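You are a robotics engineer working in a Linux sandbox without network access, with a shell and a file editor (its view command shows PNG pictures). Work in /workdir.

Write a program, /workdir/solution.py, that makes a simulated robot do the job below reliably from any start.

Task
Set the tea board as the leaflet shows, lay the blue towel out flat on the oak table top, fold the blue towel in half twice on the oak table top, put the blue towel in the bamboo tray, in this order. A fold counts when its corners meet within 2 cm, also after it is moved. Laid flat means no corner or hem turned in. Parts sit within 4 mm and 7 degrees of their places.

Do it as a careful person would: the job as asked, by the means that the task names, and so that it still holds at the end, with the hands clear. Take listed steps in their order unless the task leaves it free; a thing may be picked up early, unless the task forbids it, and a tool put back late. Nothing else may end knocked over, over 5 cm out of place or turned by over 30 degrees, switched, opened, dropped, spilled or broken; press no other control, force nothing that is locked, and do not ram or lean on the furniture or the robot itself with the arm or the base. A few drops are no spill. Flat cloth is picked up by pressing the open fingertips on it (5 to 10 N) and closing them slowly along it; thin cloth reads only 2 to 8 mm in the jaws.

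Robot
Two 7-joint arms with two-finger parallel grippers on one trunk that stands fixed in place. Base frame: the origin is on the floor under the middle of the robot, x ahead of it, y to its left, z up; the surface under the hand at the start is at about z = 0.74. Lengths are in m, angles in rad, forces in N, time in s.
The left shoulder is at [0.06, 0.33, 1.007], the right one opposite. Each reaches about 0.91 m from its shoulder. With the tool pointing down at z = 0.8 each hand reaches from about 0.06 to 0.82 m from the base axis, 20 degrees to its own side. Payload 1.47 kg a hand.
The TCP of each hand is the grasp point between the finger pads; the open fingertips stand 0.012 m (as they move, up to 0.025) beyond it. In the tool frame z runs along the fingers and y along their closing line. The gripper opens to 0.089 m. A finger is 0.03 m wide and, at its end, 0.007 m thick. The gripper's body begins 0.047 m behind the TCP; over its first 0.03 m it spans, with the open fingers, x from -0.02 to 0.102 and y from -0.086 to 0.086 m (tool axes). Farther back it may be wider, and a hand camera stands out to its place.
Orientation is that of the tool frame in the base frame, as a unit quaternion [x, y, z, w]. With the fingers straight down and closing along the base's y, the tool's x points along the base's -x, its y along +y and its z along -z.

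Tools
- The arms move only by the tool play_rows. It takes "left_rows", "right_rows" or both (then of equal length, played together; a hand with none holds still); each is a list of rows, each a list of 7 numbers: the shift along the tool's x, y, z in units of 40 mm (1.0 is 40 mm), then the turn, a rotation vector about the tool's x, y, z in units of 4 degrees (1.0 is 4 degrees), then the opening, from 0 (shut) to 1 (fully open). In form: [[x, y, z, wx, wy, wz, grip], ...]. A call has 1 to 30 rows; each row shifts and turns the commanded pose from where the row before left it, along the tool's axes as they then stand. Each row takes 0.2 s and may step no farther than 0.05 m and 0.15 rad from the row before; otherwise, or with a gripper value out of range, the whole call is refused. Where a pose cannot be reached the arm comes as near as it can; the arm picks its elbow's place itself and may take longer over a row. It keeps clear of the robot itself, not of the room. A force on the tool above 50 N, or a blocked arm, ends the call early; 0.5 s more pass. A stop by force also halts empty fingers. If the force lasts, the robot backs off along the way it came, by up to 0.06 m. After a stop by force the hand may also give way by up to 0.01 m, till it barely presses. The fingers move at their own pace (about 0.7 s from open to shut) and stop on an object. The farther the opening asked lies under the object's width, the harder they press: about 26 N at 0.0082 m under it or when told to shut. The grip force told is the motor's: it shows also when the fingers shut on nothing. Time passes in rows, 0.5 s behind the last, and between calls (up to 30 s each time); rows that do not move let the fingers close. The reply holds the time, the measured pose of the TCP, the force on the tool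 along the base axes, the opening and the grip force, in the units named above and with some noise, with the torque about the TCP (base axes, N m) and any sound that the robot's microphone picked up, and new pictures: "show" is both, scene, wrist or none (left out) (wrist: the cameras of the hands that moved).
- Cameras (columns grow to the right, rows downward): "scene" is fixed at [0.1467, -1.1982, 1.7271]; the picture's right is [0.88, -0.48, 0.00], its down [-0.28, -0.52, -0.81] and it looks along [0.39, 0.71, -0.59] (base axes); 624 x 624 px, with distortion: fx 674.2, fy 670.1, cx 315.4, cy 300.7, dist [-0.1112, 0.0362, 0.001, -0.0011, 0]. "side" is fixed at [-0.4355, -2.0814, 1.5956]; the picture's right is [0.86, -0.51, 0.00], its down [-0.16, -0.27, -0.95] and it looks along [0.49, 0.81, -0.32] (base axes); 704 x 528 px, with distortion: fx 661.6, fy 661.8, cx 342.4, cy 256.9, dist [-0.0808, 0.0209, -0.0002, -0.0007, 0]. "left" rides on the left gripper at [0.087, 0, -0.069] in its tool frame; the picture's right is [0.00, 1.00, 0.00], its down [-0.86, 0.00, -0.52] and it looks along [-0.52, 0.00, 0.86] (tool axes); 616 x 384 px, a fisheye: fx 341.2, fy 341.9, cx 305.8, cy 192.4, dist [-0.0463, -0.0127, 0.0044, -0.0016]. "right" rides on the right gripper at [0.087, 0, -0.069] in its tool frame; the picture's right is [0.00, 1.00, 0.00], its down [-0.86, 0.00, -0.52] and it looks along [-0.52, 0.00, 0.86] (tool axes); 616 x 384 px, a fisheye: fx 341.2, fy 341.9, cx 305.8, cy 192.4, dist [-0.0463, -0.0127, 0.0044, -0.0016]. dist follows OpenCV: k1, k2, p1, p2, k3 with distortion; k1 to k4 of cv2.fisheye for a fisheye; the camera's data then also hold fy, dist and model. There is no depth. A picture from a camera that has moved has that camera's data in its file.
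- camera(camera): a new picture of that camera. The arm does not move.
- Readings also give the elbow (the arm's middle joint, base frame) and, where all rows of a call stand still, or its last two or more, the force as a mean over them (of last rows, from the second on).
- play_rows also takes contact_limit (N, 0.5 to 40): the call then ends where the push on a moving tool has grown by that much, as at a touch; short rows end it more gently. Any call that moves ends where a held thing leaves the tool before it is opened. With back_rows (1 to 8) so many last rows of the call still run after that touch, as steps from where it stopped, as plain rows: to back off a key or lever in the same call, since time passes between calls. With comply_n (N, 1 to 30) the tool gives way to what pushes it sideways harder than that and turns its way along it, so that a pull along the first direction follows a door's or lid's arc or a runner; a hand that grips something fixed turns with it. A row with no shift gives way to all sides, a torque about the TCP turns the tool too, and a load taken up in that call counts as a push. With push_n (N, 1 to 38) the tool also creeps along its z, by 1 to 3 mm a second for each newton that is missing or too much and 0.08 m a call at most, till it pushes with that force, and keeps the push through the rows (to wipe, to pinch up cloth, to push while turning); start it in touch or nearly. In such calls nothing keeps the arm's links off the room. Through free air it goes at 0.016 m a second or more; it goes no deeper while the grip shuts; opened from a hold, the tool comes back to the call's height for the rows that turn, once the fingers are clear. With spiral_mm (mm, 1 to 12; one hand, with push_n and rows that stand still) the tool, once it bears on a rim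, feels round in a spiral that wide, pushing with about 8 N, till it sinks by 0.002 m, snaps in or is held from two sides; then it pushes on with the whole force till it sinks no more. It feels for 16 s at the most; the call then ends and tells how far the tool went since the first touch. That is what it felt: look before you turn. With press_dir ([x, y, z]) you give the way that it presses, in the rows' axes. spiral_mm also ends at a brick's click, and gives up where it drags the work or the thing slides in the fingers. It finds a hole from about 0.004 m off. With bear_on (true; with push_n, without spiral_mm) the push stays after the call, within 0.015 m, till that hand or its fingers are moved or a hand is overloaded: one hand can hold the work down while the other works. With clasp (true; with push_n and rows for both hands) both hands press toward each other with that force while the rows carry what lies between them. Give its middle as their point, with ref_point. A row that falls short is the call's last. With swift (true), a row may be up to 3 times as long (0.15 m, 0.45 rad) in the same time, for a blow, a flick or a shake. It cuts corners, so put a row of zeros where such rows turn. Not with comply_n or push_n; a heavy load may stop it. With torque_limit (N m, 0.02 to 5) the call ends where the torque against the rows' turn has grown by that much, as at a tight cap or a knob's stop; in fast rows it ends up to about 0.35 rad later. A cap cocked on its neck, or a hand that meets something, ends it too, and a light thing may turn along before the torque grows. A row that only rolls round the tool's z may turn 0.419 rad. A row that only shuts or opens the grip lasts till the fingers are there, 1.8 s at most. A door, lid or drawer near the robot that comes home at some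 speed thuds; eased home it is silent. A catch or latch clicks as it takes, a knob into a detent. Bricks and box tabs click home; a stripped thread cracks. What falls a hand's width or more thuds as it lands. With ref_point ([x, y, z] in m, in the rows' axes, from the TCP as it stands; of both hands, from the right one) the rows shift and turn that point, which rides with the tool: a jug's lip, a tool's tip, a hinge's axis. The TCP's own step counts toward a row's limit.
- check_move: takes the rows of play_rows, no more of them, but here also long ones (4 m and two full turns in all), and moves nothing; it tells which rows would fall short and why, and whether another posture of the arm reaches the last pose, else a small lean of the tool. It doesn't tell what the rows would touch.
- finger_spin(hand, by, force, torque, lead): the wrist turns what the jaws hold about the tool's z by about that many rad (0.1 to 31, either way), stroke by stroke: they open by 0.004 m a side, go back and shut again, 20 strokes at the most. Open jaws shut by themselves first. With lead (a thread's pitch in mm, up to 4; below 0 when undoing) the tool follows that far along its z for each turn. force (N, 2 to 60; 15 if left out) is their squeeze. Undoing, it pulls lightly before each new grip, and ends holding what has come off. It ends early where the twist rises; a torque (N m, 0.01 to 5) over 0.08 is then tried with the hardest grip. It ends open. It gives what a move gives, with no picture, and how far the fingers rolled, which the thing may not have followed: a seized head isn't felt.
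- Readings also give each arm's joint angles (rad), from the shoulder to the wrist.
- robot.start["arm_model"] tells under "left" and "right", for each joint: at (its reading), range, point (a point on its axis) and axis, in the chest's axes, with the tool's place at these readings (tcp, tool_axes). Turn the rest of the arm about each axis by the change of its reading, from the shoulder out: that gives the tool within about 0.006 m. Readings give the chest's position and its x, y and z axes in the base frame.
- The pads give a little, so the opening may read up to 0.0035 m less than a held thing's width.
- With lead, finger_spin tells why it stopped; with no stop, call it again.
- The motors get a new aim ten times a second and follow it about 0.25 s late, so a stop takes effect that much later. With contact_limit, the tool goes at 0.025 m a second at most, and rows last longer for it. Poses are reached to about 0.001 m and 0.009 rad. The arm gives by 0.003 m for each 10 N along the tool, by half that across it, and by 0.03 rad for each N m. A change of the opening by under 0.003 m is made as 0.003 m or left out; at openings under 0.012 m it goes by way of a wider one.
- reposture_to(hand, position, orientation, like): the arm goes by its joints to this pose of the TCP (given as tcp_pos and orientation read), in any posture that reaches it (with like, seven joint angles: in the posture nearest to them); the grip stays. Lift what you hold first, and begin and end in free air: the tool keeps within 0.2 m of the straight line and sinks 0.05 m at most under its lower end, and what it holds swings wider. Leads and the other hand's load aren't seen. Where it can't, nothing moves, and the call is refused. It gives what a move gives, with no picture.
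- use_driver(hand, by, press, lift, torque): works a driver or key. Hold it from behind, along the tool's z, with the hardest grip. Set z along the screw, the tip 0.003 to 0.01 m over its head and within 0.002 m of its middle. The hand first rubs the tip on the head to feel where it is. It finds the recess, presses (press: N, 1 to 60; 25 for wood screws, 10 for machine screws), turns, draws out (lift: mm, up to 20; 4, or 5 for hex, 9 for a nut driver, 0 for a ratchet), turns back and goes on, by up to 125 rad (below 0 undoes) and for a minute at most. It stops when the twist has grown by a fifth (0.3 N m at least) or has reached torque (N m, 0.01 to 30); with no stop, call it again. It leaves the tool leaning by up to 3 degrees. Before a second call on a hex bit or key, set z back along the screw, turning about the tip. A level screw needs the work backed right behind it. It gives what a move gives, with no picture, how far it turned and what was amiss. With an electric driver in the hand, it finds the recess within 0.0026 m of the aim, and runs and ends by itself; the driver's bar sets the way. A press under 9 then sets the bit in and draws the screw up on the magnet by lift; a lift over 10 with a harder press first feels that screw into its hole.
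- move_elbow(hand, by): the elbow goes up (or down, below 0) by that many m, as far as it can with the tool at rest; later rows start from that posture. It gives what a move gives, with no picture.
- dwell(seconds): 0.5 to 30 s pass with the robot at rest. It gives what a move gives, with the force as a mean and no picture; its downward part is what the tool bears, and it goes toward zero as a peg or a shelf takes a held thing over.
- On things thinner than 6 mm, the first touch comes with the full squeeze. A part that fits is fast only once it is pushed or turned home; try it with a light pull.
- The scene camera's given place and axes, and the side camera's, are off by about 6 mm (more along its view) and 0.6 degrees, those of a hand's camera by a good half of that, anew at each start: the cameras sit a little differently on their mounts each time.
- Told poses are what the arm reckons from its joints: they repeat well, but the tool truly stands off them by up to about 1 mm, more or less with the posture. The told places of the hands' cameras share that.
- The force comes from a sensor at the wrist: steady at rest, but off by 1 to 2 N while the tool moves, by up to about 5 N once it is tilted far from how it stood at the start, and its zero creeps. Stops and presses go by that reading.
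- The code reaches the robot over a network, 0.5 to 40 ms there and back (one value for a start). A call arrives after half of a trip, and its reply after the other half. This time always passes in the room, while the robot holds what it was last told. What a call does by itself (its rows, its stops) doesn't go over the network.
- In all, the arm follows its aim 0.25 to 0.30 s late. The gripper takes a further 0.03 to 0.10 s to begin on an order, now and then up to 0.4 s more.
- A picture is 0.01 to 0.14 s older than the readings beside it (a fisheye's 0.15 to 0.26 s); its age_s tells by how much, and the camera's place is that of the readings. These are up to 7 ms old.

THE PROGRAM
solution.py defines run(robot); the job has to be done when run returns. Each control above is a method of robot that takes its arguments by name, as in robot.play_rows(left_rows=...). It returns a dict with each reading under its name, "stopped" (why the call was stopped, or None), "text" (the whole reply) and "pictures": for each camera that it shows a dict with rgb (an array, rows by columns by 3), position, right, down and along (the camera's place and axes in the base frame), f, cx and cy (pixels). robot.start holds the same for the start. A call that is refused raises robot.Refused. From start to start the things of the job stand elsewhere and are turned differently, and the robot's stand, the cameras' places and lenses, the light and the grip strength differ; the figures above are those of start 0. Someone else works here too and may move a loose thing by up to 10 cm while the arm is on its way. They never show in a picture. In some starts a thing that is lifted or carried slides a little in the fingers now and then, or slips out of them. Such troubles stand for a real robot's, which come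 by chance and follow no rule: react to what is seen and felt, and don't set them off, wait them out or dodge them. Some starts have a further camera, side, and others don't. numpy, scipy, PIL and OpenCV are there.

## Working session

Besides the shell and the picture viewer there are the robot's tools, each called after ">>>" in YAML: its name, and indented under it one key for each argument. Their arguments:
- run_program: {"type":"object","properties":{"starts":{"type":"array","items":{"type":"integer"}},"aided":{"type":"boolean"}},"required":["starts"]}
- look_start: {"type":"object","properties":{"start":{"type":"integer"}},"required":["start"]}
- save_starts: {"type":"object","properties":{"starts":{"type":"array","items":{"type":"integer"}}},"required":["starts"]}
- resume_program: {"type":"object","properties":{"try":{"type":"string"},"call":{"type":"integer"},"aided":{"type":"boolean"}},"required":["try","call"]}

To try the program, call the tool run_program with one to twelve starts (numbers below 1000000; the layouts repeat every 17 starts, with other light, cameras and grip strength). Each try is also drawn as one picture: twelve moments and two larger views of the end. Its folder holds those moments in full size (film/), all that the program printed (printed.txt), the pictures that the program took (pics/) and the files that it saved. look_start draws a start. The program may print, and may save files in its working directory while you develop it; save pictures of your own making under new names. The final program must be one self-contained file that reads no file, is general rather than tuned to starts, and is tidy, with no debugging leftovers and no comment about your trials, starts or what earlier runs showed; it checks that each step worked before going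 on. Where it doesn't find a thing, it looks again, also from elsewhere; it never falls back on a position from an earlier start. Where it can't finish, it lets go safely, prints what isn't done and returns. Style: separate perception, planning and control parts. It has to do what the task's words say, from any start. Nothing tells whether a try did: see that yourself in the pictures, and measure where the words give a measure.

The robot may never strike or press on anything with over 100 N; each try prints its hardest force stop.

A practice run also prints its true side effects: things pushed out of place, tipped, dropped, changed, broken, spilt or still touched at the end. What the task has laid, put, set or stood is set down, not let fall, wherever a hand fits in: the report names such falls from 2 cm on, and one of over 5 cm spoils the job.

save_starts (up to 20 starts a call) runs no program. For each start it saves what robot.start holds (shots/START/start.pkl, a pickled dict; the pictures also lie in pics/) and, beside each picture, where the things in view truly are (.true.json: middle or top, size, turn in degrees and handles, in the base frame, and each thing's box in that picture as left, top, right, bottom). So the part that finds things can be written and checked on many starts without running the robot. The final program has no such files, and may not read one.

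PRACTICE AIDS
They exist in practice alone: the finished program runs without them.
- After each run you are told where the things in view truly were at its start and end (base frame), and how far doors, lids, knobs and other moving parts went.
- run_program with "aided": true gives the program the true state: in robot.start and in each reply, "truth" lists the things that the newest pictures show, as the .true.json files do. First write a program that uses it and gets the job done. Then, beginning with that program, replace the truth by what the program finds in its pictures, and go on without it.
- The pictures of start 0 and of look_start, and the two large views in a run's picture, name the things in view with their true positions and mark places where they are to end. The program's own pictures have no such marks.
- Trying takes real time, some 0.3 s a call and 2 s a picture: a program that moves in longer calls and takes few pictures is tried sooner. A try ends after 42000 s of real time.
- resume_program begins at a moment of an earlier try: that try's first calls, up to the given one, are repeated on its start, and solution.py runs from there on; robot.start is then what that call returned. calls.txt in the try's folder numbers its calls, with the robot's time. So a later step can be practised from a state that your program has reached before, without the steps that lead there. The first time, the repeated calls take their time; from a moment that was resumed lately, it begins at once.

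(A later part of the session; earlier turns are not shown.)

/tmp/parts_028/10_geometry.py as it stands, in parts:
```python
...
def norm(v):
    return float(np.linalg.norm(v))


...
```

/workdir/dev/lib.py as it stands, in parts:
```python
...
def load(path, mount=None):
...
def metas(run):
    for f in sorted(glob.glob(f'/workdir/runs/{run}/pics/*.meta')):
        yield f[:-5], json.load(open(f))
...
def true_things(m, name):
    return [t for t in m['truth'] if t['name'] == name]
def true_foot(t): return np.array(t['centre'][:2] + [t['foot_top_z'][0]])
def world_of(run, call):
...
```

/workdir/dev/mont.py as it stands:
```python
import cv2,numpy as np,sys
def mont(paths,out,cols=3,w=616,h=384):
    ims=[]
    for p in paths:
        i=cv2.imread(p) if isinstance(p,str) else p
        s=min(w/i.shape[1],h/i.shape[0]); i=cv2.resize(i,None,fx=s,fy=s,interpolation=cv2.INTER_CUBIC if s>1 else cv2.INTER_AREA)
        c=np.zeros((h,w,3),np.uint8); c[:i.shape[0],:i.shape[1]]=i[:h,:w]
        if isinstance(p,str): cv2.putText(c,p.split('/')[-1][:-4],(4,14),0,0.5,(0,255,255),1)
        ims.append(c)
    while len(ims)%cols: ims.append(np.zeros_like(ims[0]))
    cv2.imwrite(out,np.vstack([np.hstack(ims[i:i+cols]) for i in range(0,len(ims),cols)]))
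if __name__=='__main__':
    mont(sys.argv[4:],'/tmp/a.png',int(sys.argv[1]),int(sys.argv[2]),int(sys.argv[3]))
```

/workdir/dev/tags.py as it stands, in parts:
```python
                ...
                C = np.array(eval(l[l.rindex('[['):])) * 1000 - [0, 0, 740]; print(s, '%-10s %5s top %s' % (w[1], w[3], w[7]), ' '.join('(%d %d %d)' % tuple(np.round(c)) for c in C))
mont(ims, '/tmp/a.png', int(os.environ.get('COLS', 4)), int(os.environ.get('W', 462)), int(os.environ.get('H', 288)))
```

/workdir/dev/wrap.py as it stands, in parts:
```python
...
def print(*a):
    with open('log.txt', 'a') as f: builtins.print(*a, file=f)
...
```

```bash
cd /workdir; cat parts/22_tea_sight.py
```

```text
# ---------------------------------------------------------------- perception: the tea set

def soft(x, width):
    return np.clip(0.5 + x / (2 * width), 0.0, 1.0)


def is_green(t):
    return soft(-0.2 - t[..., 1] + 0.5 * t[..., 2], 0.06)


def is_clay(t):
    return soft(t[..., 1] - 0.135, 0.04)


def is_grey(t):
    return soft(-0.1 - t[..., 1], 0.03) * soft(-0.17 - t[..., 2], 0.04) * (1 - is_green(t)) * (1 - is_blue(t))


def is_blue(t):
    return soft(-0.47 - t[..., 2], 0.05)


def is_dark_wood(t):
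    return soft(-0.35 - t[..., 0], 0.15) * soft(t[..., 1] - 0.015, 0.025) * soft(-0.02 - t[..., 2], 0.03)


def is_oak(t):
    return soft(0.085 - abs(t[..., 1] - 0.01), 0.02) * soft(t[..., 2] + 0.11, 0.03) * soft(t[..., 0] + 0.9, 0.1)


@dataclass(frozen=True, eq=False)
class Kind:
    """A round part. Rims are (radius, height, change of tone outward); bands are
    (inner radius, outer radius, colour test, weight) at the first rim's height."""
    name: str
    radius: float
    height: float
    rims: tuple
    bands: tuple
    grip_width: float
    grip_height: float      # of the fingertips, over the part's foot


LIGHTER, DARKER = (1.0, 0.0, 0.0), (-1.0, 0.0, 0.0)
POT = Kind("teapot", 0.043, 0.064, ((0.0241, 0.064, LIGHTER),),
           ((0.0, 0.036, is_clay, 1.0), (0.0, 0.02, lambda t: soft(-1.05 - t[..., 0], 0.3), 0.3)), 0.086, 0.012)
INFUSER = Kind("infuser", 0.030, 0.038, ((0.0297, 0.038, (0.0, 1.5, 1.5)), (0.0214, 0.038, LIGHTER)),
               ((0.02, 0.028, is_grey, 1.0), (0.033, 0.037, is_grey, -0.8)), 0.059, 0.029)
LID = Kind("lid", 0.029, 0.032, ((0.0294, 0.0085, (0.3, -2.5, 1.0)),),
           ((0.0, 0.026, is_clay, 1.0), (0.034, 0.039, is_clay, -0.8)), 0.014, 0.019)
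CUP = Kind("cup", 0.024, 0.041, ((0.0207, 0.041, LIGHTER),),
           ((0.0, 0.021, is_green, 1.0), (0.03, 0.034, is_green, -0.5)), 0.048, 0.017)

BOARD_SIZE = np.array([0.259, 0.155])
BOARD_TOP, RING_TOP = 0.012, 0.017
POT_SEAT = np.array([-0.0685, 0.0])
CUP_SEATS = np.array([[0.0225, -0.0364], [0.0225, 0.0364], [0.089, -0.0364], [0.089, 0.0364]])
RINGS = [(POT_SEAT, 0.0317, 0.0376)] + [(seat, 0.0169, 0.023) for seat in CUP_SEATS]


@dataclass(eq=False)
class Thing:
    kind: Kind
    foot: np.ndarray        # the middle of its underside
    quality: float = 0.0
    spout: float = 0.0      # the teapot's only: the way that it points


@dataclass
class Board:
    middle: np.ndarray      # on the table
    yaw: float              # from the teapot's seat toward the cups' seats
    quality: float = 0.0

    def point(self, local, height=BOARD_TOP):
        return at(self.middle[:2] + turned(local, self.yaw), self.middle[2] + height)


def spokes(count):
    angles = np.arange(count) * 2 * math.pi / count
    return np.stack([np.cos(angles), np.sin(angles)], -1)


def plane_grid(low, high, step):
    xs, ys = np.arange(low[0], high[0], step), np.arange(low[1], high[1], step)
    return np.stack(np.meshgrid(xs, ys, indexing="ij"), -1)


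def part_outline(kind, foot, count=48):
    """Points on a part's rims, their outward normals and the changes of tone across them."""
    out = spokes(count)
    return (np.vstack([foot + at(out * radius, z) for radius, z, _ in kind.rims]),
            np.vstack([at(out, 0.0)] * len(kind.rims)),
            np.vstack([np.tile(change, (count, 1)) for _, _, change in kind.rims]))


def board_outline(board, eye, rings=RINGS):
    """Like part_outline; a wall that faces the eye ends at its foot, any other at its top."""
    pieces = []
    for seat, inner, outer in rings:
        out = spokes(32)
        pieces.append((seat + out * inner, -out, BOARD_TOP, RING_TOP, DARKER))
        pieces.append((seat + out * outer, out, BOARD_TOP, RING_TOP, DARKER))
    for out in spokes(4):
        along = np.linspace(-0.45, 0.45, 20)[:, None] * left_of(out)
        pieces.append(((out / 2 + along) * BOARD_SIZE, np.tile(out, (20, 1)), 0.0, BOARD_TOP, LIGHTER))
    points, normals, changes = [], [], []
    for local, out, low, high, change in pieces:
        rim, normal = board.point(local, high), at(turned(out, board.yaw), 0.0)
        rim[np.sum((eye - rim) * normal, 1) > 0, 2] -= high - low
        points.append(rim)
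        normals.append(normal)
        changes.append(np.tile(change, (len(rim), 1)))
    return np.vstack(points), np.vstack(normals), np.vstack(changes)


def find_edges(view, outline, reach):
    """The sharpest fitting edge along each normal: which points have one, its pixel, the
    normal in the picture, and how many points are in view."""
    points, normals, changes = outline
    across = view.project(points + normals * 0.001) - view.project(points - normals * 0.001)
    step = 0.002 * 0.5 / max(np.median(np.linalg.norm(across, axis=1)), 0.2)
    count = int(reach / step) + 4
    offsets = np.arange(-count, count + 1) * step
    tones, seen = view.sample(points[:, None] + normals[:, None] * offsets[:, None])
    level = np.einsum("nkc,nc->nk", tones, changes)
    slope = (level[:, 4:] - level[:, :-4]) * (seen[:, 4:] & seen[:, :-4])
    best = np.argmax(slope[:, 1:-1], 1) + 1
    a, b, c = (slope[np.arange(len(best)), best + k] for k in (-1, 0, 1))
    shift = offsets[best + 2] + step * np.clip((a - c) / np.minimum(2 * (a - 2 * b + c), -1e-6), -0.5, 0.5)
    in_view = seen[:, count - 3:count + 4].all(1)
    found = np.flatnonzero(in_view & (b > 0.06) & (b >= a) & (b >= c))
    pixels = view.project(points + normals * shift[:, None])
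    tangents = np.cross(UP, normals) * 0.001
    along = view.project(points + tangents) - view.project(points - tangents)
    across = np.stack([along[:, 1], -along[:, 0]], -1) / np.linalg.norm(along, axis=1)[:, None]
    return found, pixels[found], across[found], int(in_view.sum())


def fit_outline(views, outline_of, guess, spread, reaches=(0.005, 0.002)):
    """Fits the values behind outline_of(values, view) to the edges in the views. spread is how
    far each may stray from the guess. Returns them, and the share of the outline that fits."""
    guess, spread = np.asarray(guess, float), np.asarray(spread, float)
    values, steps, quality = guess, np.zeros(len(guess)), 0.0
    for reach in reaches:
        edges = [find_edges(view, outline_of(values, view), reach) for view in views]

        def misses(trial):
            parts = []
            for view, (found, pixels, across, _) in zip(views, edges):
                points = outline_of(trial, view)[0][found]
                parts.append(np.sum((view.project(points) - pixels) * across, 1))
            return np.concatenate(parts)

        if sum(len(e[0]) for e in edges) < 12:
            return guess, 0.0
        steps = optimize.least_squares(lambda s: np.append(misses(guess + s * spread), 0.3 * s), steps,
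                                       loss="cauchy", f_scale=0.6, max_nfev=15, xtol=1e-3, ftol=1e-3).x
        values = guess + steps * spread
        whole = len(views) * len(outline_of(values, views[0])[0])
        distance = min(norm(outline_of(values, view)[0].mean(0) - view.place) for view in views)
        leeway = max(1.3, 0.0008 * views[0].focal[0] / distance)
        quality = np.sum(abs(misses(values)) < leeway) / max(sum(e[3] for e in edges), 0.45 * whole)
    return values, float(quality)


def fit_part(view, kind, foot, spread=(0.01, 0.01, 0.0), reaches=(0.005, 0.002)):
    """The part's exact place near foot; spread is how unsure that is along each axis."""
    foot, quality = fit_outline([view], lambda foot, _: part_outline(kind, foot), foot, spread, reaches)
    inner, outer, has_colour, _ = kind.bands[0]
    band = np.linspace(inner, outer, 4)[:, None, None] * spokes(16)
    tones, seen = view.sample(foot + at(band, kind.rims[0][1]))
    coloured = seen.any() and has_colour(tones)[seen].mean() > 0.4
    return Thing(kind, foot, quality if coloured else 0.0)


def find_parts(view, kind, z, low, high, most=4):
    """Parts of a kind that stand at the height z within a rectangle, the clearest first."""
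    step = 0.002
    grid = plane_grid(np.subtract(low, 0.04), np.add(high, 0.04), step)
    tones, seen = view.sample(at(grid, z + kind.rims[0][1]))
    radius = np.linalg.norm(plane_grid((-0.04, -0.04), (0.041, 0.041), step), axis=-1)
    score = np.zeros(seen.shape, np.float32)
    for inner, outer, test, weight in kind.bands:
        band = ((radius >= inner) & (radius <= outer)).astype(np.float32)
        hits = cv2.filter2D((test(tones) * seen).astype(np.float32), -1, band / band.sum())
        score += weight * hits
    peaks = np.argwhere((score == ndimage.maximum_filter(score, 15)) & (score > 0.45))
    things = []
    for i, j in sorted(peaks, key=lambda ij: -score[tuple(ij)])[:most + 6]:
        thing = fit_part(view, kind, at(grid[i, j], z), reaches=(0.009, 0.005, 0.002))
        inside = np.all(thing.foot[:2] >= low) and np.all(thing.foot[:2] <= high)
        if inside and thing.quality > 0.62 and all(norm(thing.foot - t.foot) > 0.03 for t in things):
            things.append(thing)
    return sorted(things, key=lambda t: -t.quality)[:most]


SPOUT_LINE = np.array([[0.048, 0.030], [0.053, 0.034], [0.058, 0.039], [0.061, 0.044], [0.064, 0.050], [0.066, 0.054]])
HANDLE_LINE = np.array([[0.046, 0.049], [0.052, 0.050], [0.059, 0.049], [0.065, 0.044], [0.068, 0.036],
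                        [0.066, 0.027], [0.059, 0.021], [0.052, 0.020]])


def find_spout(views, foot):
    """The way that the teapot's spout points, and by how much it beats the opposite way."""
    line = np.vstack([SPOUT_LINE, HANDLE_LINE * [-1, 1]])
    ways = spokes(360)
    points = foot + at(ways[:, None] * line[:, :1], np.broadcast_to(line[:, 1], (360, len(line))))
    aside = at(np.stack([-ways[:, 1], ways[:, 0]], -1), 0.0)[:, None] * 0.008
    scores = np.zeros(360)
    for view in views:
        tones, seen = view.sample(points)
        redness = np.clip(tones[..., 1] - 0.3 * tones[..., 2], 0.05, 0.3) / 0.25
        sight = points - view.place
        beside = np.cross(sight / np.linalg.norm(sight, axis=-1, keepdims=True), foot + 0.032 * UP - points)
        weight = seen * (np.linalg.norm(beside, axis=-1) > 0.043)
        scores += np.sum((redness - 0.7) * weight, 1) / len(line)
    scores = ndimage.gaussian_filter1d(scores, 2, mode="wrap")
    best = int(np.argmax(scores))
    rival = max(scores[(best + k) % 360] for k in range(30, 331))
    return wrap(math.radians(best)), float(scores[best] - rival)


def fit_board(views, board, rings=RINGS, reaches=(0.004, 0.002)):
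    def outline(values, view):
        return board_outline(Board(at(values[:2], board.middle[2]), values[2]), view.place, rings)

    values, quality = fit_outline(views, outline, (*board.middle[:2], board.yaw), (0.01, 0.01, 0.05), reaches)
    return Board(at(values[:2], board.middle[2]), values[2], quality)


def find_board(view, z, low, high, rings=RINGS, least=0.55):
    """The board within a rectangle, or None. Dark wood gives its outline, the rings its front."""
    step = 0.003
    grid = plane_grid(np.subtract(low, 0.16), np.add(high, 0.16), step)
    tones, seen = view.sample(at(grid, z + BOARD_TOP))
    wood = ((is_dark_wood(tones) * (1 - is_clay(tones)) - 0.8 * is_oak(tones) - is_grey(tones)) * seen).astype(np.float32)
    patch = plane_grid((-0.159, -0.159), (0.16, 0.16), step)
    candidates = []
    for yaw in np.radians(np.arange(0, 180, 4)):
        beyond = np.max(abs(turned(patch, -yaw)) - BOARD_SIZE / 2, -1)
        kernel = (beyond < 0) * (1.0 + 2.0 * (beyond > -0.012)) - 3.0 * ((beyond > 0) & (beyond < 0.012))
        score = cv2.filter2D(wood, -1, kernel.astype(np.float32), borderType=cv2.BORDER_CONSTANT)
        i, j = np.unravel_index(np.argmax(score), score.shape)
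        candidates.append((score[i, j], grid[i, j], yaw))
    _, middle, yaw = max(candidates, key=lambda c: c[0])
    boards = [fit_board([view], Board(at(middle, z), yaw + flip), rings, (0.008, 0.004, 0.002)) for flip in (0, math.pi)]
    best = max(boards, key=lambda b: b.quality)
    return best if best.quality > least else None


def calibrate(views, board):
    """The camera's true seat on its mount and the board's place, from views of it from all round.
    The seats' pixels in each view by itself give a first guess, and all the edges the rest."""
    def board_of(values, view):
        view.remount(values[3:])
        return Board(at(values[:2], board.middle[2]), values[2])

    seats, sightings = np.array([seat for seat, _, _ in RINGS]), []
    for view in views:
        found = find_board(view, board.middle[2], board.middle[:2] - 0.02, board.middle[:2] + 0.02, least=0.15)
        if found and abs(wrap(found.yaw - board.yaw)) < 0.1:
            sightings.append((view, view.project(found.point(seats))))

    def misses(steps):
        places = [board_of(guess + steps * spread, view).point(seats) for view, _ in sightings]
        return np.concatenate([0.3 * steps] + [(view.project(points) - pixels).ravel()
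                                               for points, (view, pixels) in zip(places, sightings)])

    guess = np.array([*board.middle[:2], board.yaw, *np.zeros(6)])
    spread = np.array((0.01, 0.01, 0.05) + (0.003,) * 3 + (0.008,) * 3)
    guess = guess + spread * optimize.least_squares(misses, np.zeros(9), loss="soft_l1", f_scale=2.0).x
    values, quality = fit_outline(views, lambda values, view: board_outline(board_of(values, view), view.place), guess, spread,
                                  (0.005, 0.003, 0.002))
    return values[3:], Board(at(values[:2], board.middle[2]), values[2], quality)
```

```bash
cd /workdir; python3 - <<'EOF'
import sys; sys.path.insert(0,'dev')
from lib import *
ims=[]
for f,m in metas('038_start1615'):
    if m['call'] in (80,82,84,88,102,106,110,116):
        v=load(f); im=(255*(v.rgb[...,::-1]/255.)**.75).astype(np.uint8).copy(); cv2.putText(im,str(m['call']),(3,20),0,.7,(0,255,255),2); ims.append(im)
        print(m['call'],[(np.round(t['centre'],4).tolist(),t['foot_top_z'],t['tilt']) for t in true_things(m,'tea cup') if norm(np.array(t['centre'][:2])-m['tcp'][:2])<.03], m['tcp'])
mont(ims,'/tmp/a.png',3,616,384)
EOF
grep -h "seated: cup" runs/03[0238]*/log.txt | awk '{print $NF}' | sort -n | awk '{a[NR]=$1} END{print NR; for(i=1;i<=25;i++) printf "%s ", a[i]; print ""; print a[int(NR/2)]}'; for k in teapot infuser lid; do grep -h "seated: $k" runs/03[0238]*/log.txt | awk '{print $NF}' | sort -n | head -8 | tr '\n' ' '; echo; done; grep -h "lower: ended" runs/03[0238]*/log.txt | tr -d '[]' | awk '{print $NF}' | sort -n | awk '$1>1.5 || $1<-1.5' | tr '\n' ' '
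```

```text
80 [([0.698, -0.496, 0.772], [0.752, 0.793], 0)] [0.6984, -0.4966, 0.8533]
82 [([0.609, -0.19, 0.76], [0.74, 0.781], 0)] [0.6094, -0.1882, 0.8424]
84 [([0.609, -0.19, 0.76], [0.74, 0.781], 0)] [0.6093, -0.1897, 0.8082]
88 [([0.693, -0.427, 0.791], [0.767, 0.814], 6)] [0.6954, -0.4298, 0.8161]
102 [([0.695, -0.427, 0.775], [0.749, 0.801], 13)] [0.6966, -0.4296, 0.8529]
106 [([0.695, -0.427, 0.775], [0.749, 0.801], 13)] [0.6982, -0.4307, 0.8203]
110 [([0.693, -0.426, 0.798], [0.771, 0.824], 13)] [0.6961, -0.4301, 0.8149]
116 [([0.695, -0.427, 0.776], [0.748, 0.803], 15)] [0.6969, -0.4295, 0.8536]
188
0.48 0.52 0.69 0.71 0.71 0.75 0.75 0.75 0.77 0.77 0.77 0.77 0.77 0.79 0.79 0.79 0.79 0.79 0.79 0.79 0.79 0.79 0.81 0.81 0.81 
0.9
0.52 0.88 0.9 0.9 0.92 0.94 0.94 0.94 
0.68 0.71 0.73 0.73 0.74 0.75 0.77 0.77 
0.35 0.46 0.48 0.52 0.52 0.52 0.54 0.54 
-5.8 -2. -1.8 1.6 1.6 1.7 1.7 1.8 1.9 1.9 1.9 1.9 1.9 2. 2. 2. 2.1 2.1 2.2 2.2 2.2 2.3 2.3 2.3 2.4 2.5 2.5 2.6 2.6 2.6 2.6 2.6 2.6 2.6 2.7 2.7 2.7 2.7 2.7 2.8 2.8 2.8 2.9 2.9 3. 3. 3. 3.1 3.1 3.1 3.1 3.1 3.2 3.3 3.4 3.4 3.6 3.6 3.6 3.6 3.7 4. 4.1 4.2 4.2 4.3 4.4 4.5 4.5 4.6 4.6 4.8 4.8 4.8 4.9 4.9 5. 5.1 5.2 5.2 5.3 5.3 5.4 5.4 5.5 5.5 5.5 6.4 6.6 7. 7.6 10. 10.1 10.5 10.7 11. 21.6 22.1 22.2 22.4 22.5 25.7 25.9 26. 26.2 26.3 
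```

View /tmp/a.png

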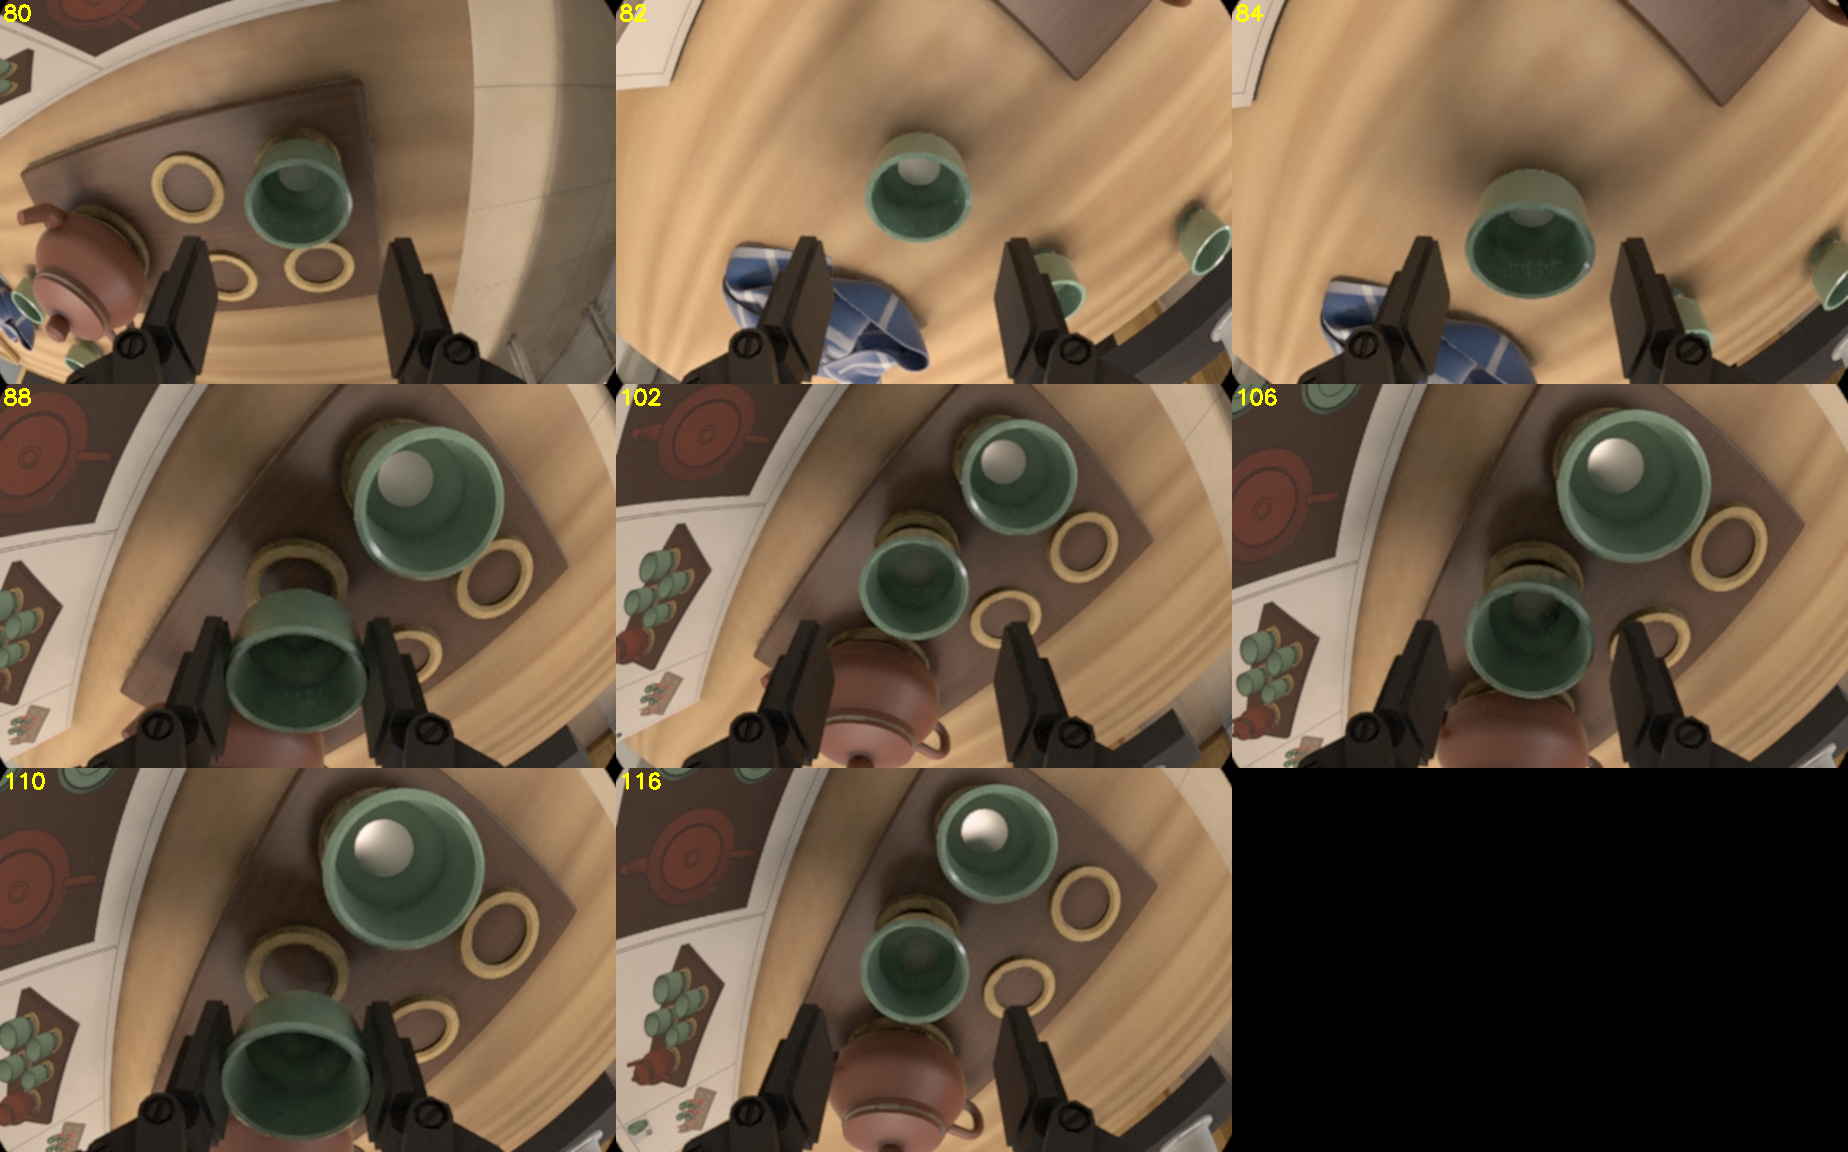

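```bash
cd /workdir; grep -H "last look" runs/03[238]*/log.txt | tr -d '[]' | awk '{d=sqrt($(NF-3)^2+$(NF-2)^2); if (d>2.5 || $NF<0.55) print $1,$4,d,$NF}' | head -20; grep -h "last look" runs/03[238]*/log.txt | wc -l; grep -l "lower: ended.* 2[0-9]\.[0-9]*\]" runs/03[0238]*/log.txt; for f in $(grep -l "lower: ended.* 2[0-9]\.[0-9]*\]" runs/03[0238]*/log.txt); do grep -B2 -A12 -m1 "lower: ended.* 2[0-9]\.[0-9]*\]" $f | cut -c1-80; done
```

```text
runs/033_start1530/log.txt: teapot 3.55106 0.19
runs/033_start1551/log.txt: teapot 0 0.0
runs/038_start1615/log.txt: cup 0.806226 0.46
257
runs/030_start943/log.txt
runs/030_start961/log.txt
   board 0.7 0.97
   lower: ended [-0.   0.1 22.4]
   lower: ended [-0.6 -0.1 22.1]
   lower: ended [-0.  -0.2 22.5]
   lower: ended [ 0.2  0.4 22.2]
   lower: ended [-0.   0.4 21.6]
   board 75.2 0.63
   seated: teapot [-57.8 -39.8   0. ] 1.0
   board 2.0 0.74
   lower: ended [ 0.4 -0.7  0. ]
   board 0.4 0.77
   seated: teapot [ 0.8 -0.1  0. ] 1.0
   board 1.3 0.74
   lower: ended [ 0.1 -0.4 -2. ]
   board 3.0 0.6
   lower: ended [ 0.7 -0.4 26.3]
   lower: ended [-0.4  0.4 26.2]
   lower: ended [-0.3 -0.7 26. ]
   lower: ended [ 0.2  0.8 25.9]
   lower: ended [-0.1  0.1 25.7]
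   board 0.2 0.66
   board 2.5 0.79
   board 1.5 0.82
   board 0.6 0.59
   lower: ended [0.2 0.4 2.3]
   board 0.8 0.65
   seated: teapot [-2.8 -0.4  0. ] 0.52
   board 1.3 0.64
```

```bash
cd /workdir; for s in 1615 1688 1707 1817; do echo == $s; grep -B4 "^    hang False" runs/038_start$s/log.txt | grep -v "moved\|still" | cut -c1-230; done; cat dev/states.py
```

```text
== 1615
    pressed {'right': 0.0084, 'left': 0.008} open 0.30 top 0.781  d01 112 d12 100 d23 134 d30 102 d02 75 d13 206 [[0.633, 0.017, 0.756], [0.612, -0.092, 0.741], [0.566, -0.011, 0.776], [0.602, 0.114, 0.745]]
    pinch True {'right': 0.0084, 'left': 0.008} call 152
  TAKE True turn -0.63 merit 0.006 {'right': ([0.632, -0.056], 45, -3.93), 'left': ([0.541, 0.07], -57, 0.58)}
    hang False lay [ 0.58  -0.035] way 0 merit -0.187 lean 0.00 open 0.30 top 0.831  d01 106 d12 122 d23 137 d30 82 d02 109 d13 162 [[0.631, 0.008, 0.788], [0.621, -0.087, 0.741], [0.526, -0.015, 0.769], [0.626, 0.075, 0.741]]
== 1688
    pressed {'right': 0.0024, 'left': 0.0068} open 0.92 top 0.757  d01 292 d12 258 d23 277 d30 263 d02 386 d13 386 [[0.499, 0.249, 0.741], [0.504, -0.043, 0.743], [0.246, -0.042, 0.741], [0.236, 0.235, 0.741]]
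    pinch True {'right': 0.0024, 'left': 0.0068} call 182
  TAKE True turn -0.02 merit 0.030 {'right': ([0.503, -0.021], 180, -1.57), 'left': ([0.497, 0.227], -176, 4.78)}
    hang False lay [0.44  0.105] way 0 merit -0.070 lean 0.00 open 0.89 top 0.847  d01 287 d12 249 d23 279 d30 294 d02 400 d13 369 [[0.55, 0.224, 0.741], [0.495, -0.042, 0.833], [0.264, -0.055, 0.741], [0.256, 0.224, 0.741]]
== 1707
    pressed {'right': 0.0044, 'left': 0.0088} open 0.31 top 0.779  d01 267 d12 107 d23 135 d30 219 d02 350 d13 91 [[0.266, -0.03, 0.745], [0.461, 0.152, 0.747], [0.568, 0.147, 0.754], [0.465, 0.061, 0.741]]
    pinch True {'right': 0.0044, 'left': 0.0088} call 251
  TAKE True turn 1.06 merit 0.016 {'right': ([0.37, 0.04], -47, -2.38), 'left': ([0.55, 0.162], 239, 2.6)}
    hang False lay [0.45  0.095] way 185 merit -0.140 lean 0.00 open 0.29 top 0.820  d01 195 d12 127 d23 160 d30 160 d02 309 d13 93 [[0.29, 0.023, 0.741], [0.439, 0.148, 0.752], [0.565, 0.163, 0.754], [0.447, 0.056, 0.741]]
--
    pressed {'right': 0.0021, 'left': 0.008} open 0.41 top 0.763  d01 233 d12 176 d23 240 d30 149 d02 331 d13 92 [[0.601, -0.061, 0.761], [0.495, 0.146, 0.741], [0.62, 0.269, 0.754], [0.51, 0.056, 0.75]]
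    pinch True {'right': 0.0021, 'left': 0.008} call 284
  TAKE True turn 0.43 merit 0.028 {'right': ([0.511, 0.061], -12, -4.91), 'left': ([0.601, 0.259], -53, 3.78)}
    hang False lay [0.42 0.1 ] way 180 merit -0.077 lean 0.00 open 0.38 top 0.897  d01 249 d12 162 d23 276 d30 208 d02 380 d13 116 [[0.571, -0.103, 0.767], [0.507, 0.132, 0.819], [0.539, 0.275, 0.75], [0.478, 0.041, 0.884]]
== 1817
    pressed {'right': 0.0028, 'left': 0.0076} open 0.26 top 0.806  d01 123 d12 47 d23 155 d30 86 d02 111 d13 186 [[0.585, 0.153, 0.744], [0.596, 0.031, 0.741], [0.552, 0.047, 0.748], [0.511, 0.196, 0.74]]
    pinch True {'right': 0.0028, 'left': 0.0076} call 126
  TAKE True turn -0.07 merit 0.002 {'right': ([0.527, 0.028], 128, -2.48), 'left': ([0.515, 0.199], -42, 0.83)}
    hang False lay [0.48 0.04] way 180 merit -0.164 lean 0.00 open 0.29 top 0.876  d01 161 d12 139 d23 193 d30 94 d02 162 d13 230 [[0.582, 0.155, 0.746], [0.631, 0.002, 0.746], [0.545, 0.036, 0.85], [0.494, 0.187, 0.741]]
exec(open('/workdir/dev/lib.py').read())
def ortho(f, m, half=0.21, res=0.0018):
    v = load(f); t = [t for t in m['truth'] or [] if 'towel' in t['name']]
    n = int(2 * half / res); a = half - np.arange(n) * res
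    if t: t = t[0]; C = np.array(t['own_corners']); c = np.array(t['centre'][:2])
    else:
        C = np.zeros((0, 3)); c = Cloth(v, .74, v.place[:2]).middle
    g = c + np.stack(np.meshgrid(a, a, indexing='ij'), -1)     # x up, y left
    im = v.sample(at(g, 0.742), v.rgb)[0][..., ::-1].astype(np.uint8).copy()
    px = lambda p: (int(round((half - (p[1] - c[1])) / res)), int(round((half - (p[0] - c[0])) / res)))
    for i, p in enumerate(v.slide_to(C, 0.742)):
        cv2.circle(im, px(p), 3, (0, 0, 255), 1); cv2.putText(im, str(i), (px(p)[0] + 4, px(p)[1]), 0, 0.4, (0, 255, 255), 1)
    cv2.putText(im, '%s %d %.2f' % (f.split('start')[1].split('/')[0], m['call'], t['lies_open'] if t else 0), (2, 12), 0, 0.4, (255, 255, 255), 1)
    return im, px, v
def looks(run):
    L = [(f, m) for f, m in metas(run) if 'look' in m['who']]
    return [(f, m) for (f, m), nx in zip(L, L[1:] + [None]) if nx is None or nx[1]['call'] - m['call'] > 3]
def takes(run):
    import re
    out, call = {}, None
    for l in open(f'/workdir/runs/{run}/log.txt'):
        if l.startswith('LOOK'): call = int(l.split()[2])
        if l.startswith('  TAKE'): out[call] = (l.split()[1] == 'True', eval(l[l.index('{'):l.rindex('}') + 1]))
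    return out
if __name__ == '__main__':
    ims = []
    for s in sys.argv[2:]:
        run = f'{sys.argv[1]}_start{s}'; T = takes(run)
        for f, m in looks(run):
            im, px, _ = ortho(f, m)
            if m['call'] in T:
                ok, holds = T[m['call']]
                for h, (p, d, *_) in holds.items():
                    p = np.array(p); w = heading(math.radians(d))
                    cv2.line(im, px(p - .012 * w), px(p + .036 * w), (0, 255, 0) if ok else (0, 0, 255), 1); cv2.putText(im, h[0], px(p - .022 * w), 0, .4, (0, 255, 0), 1)
            ims.append(im)
        ims += [ims[0] * 0] * (-len(ims) % 8)
    cv2.imwrite('/tmp/a.png', np.vstack([np.hstack(ims[i:i + 8]) for i in range(0, len(ims), 8)]))
```

```bash
cd /workdir; head -12 runs/033_start1530/log.txt | cut -c1-80; echo; head -12 runs/033_start1551/log.txt | cut -c1-80;  python3 dev/states.py 038 1817 1615 1688 1762 1707 1651
```

```text
   board 0.8 0.95
   board 1.2 1.0
   last look teapot [3.5 0.6 0. ] 0.19
   last look teapot [-0.1  0.   0. ] 0.92
   board 0.7 0.63
   lower: ended [ 0.2 -0.1  0.3]
   board 0.4 0.71
   seated: teapot [ 0.1 -0.3  0. ] 0.94
   last look infuser [-0.7 -0.7  0. ] 0.85
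   board 1.5 0.73
   lower: ended [ 0.1 -0.8  0.2]
   board 0.7 0.76

   last look teapot [0. 0. 0.] 0.0
   board 1.7 0.92
   board 0.4 0.99
   last look teapot [0.3 0.2 0. ] 0.65
   board 0.7 0.6
   lower: ended [-0.4 -0.3 -0.2]
   board 0.4 0.72
   seated: teapot [ 0.1 -0.5  0. ] 0.98
   last look infuser [-0.3 -0.3  0. ] 0.84
   board 0.8 0.74
   lower: ended [ 0.  -0.3  0.1]
   board 0.2 0.73
```

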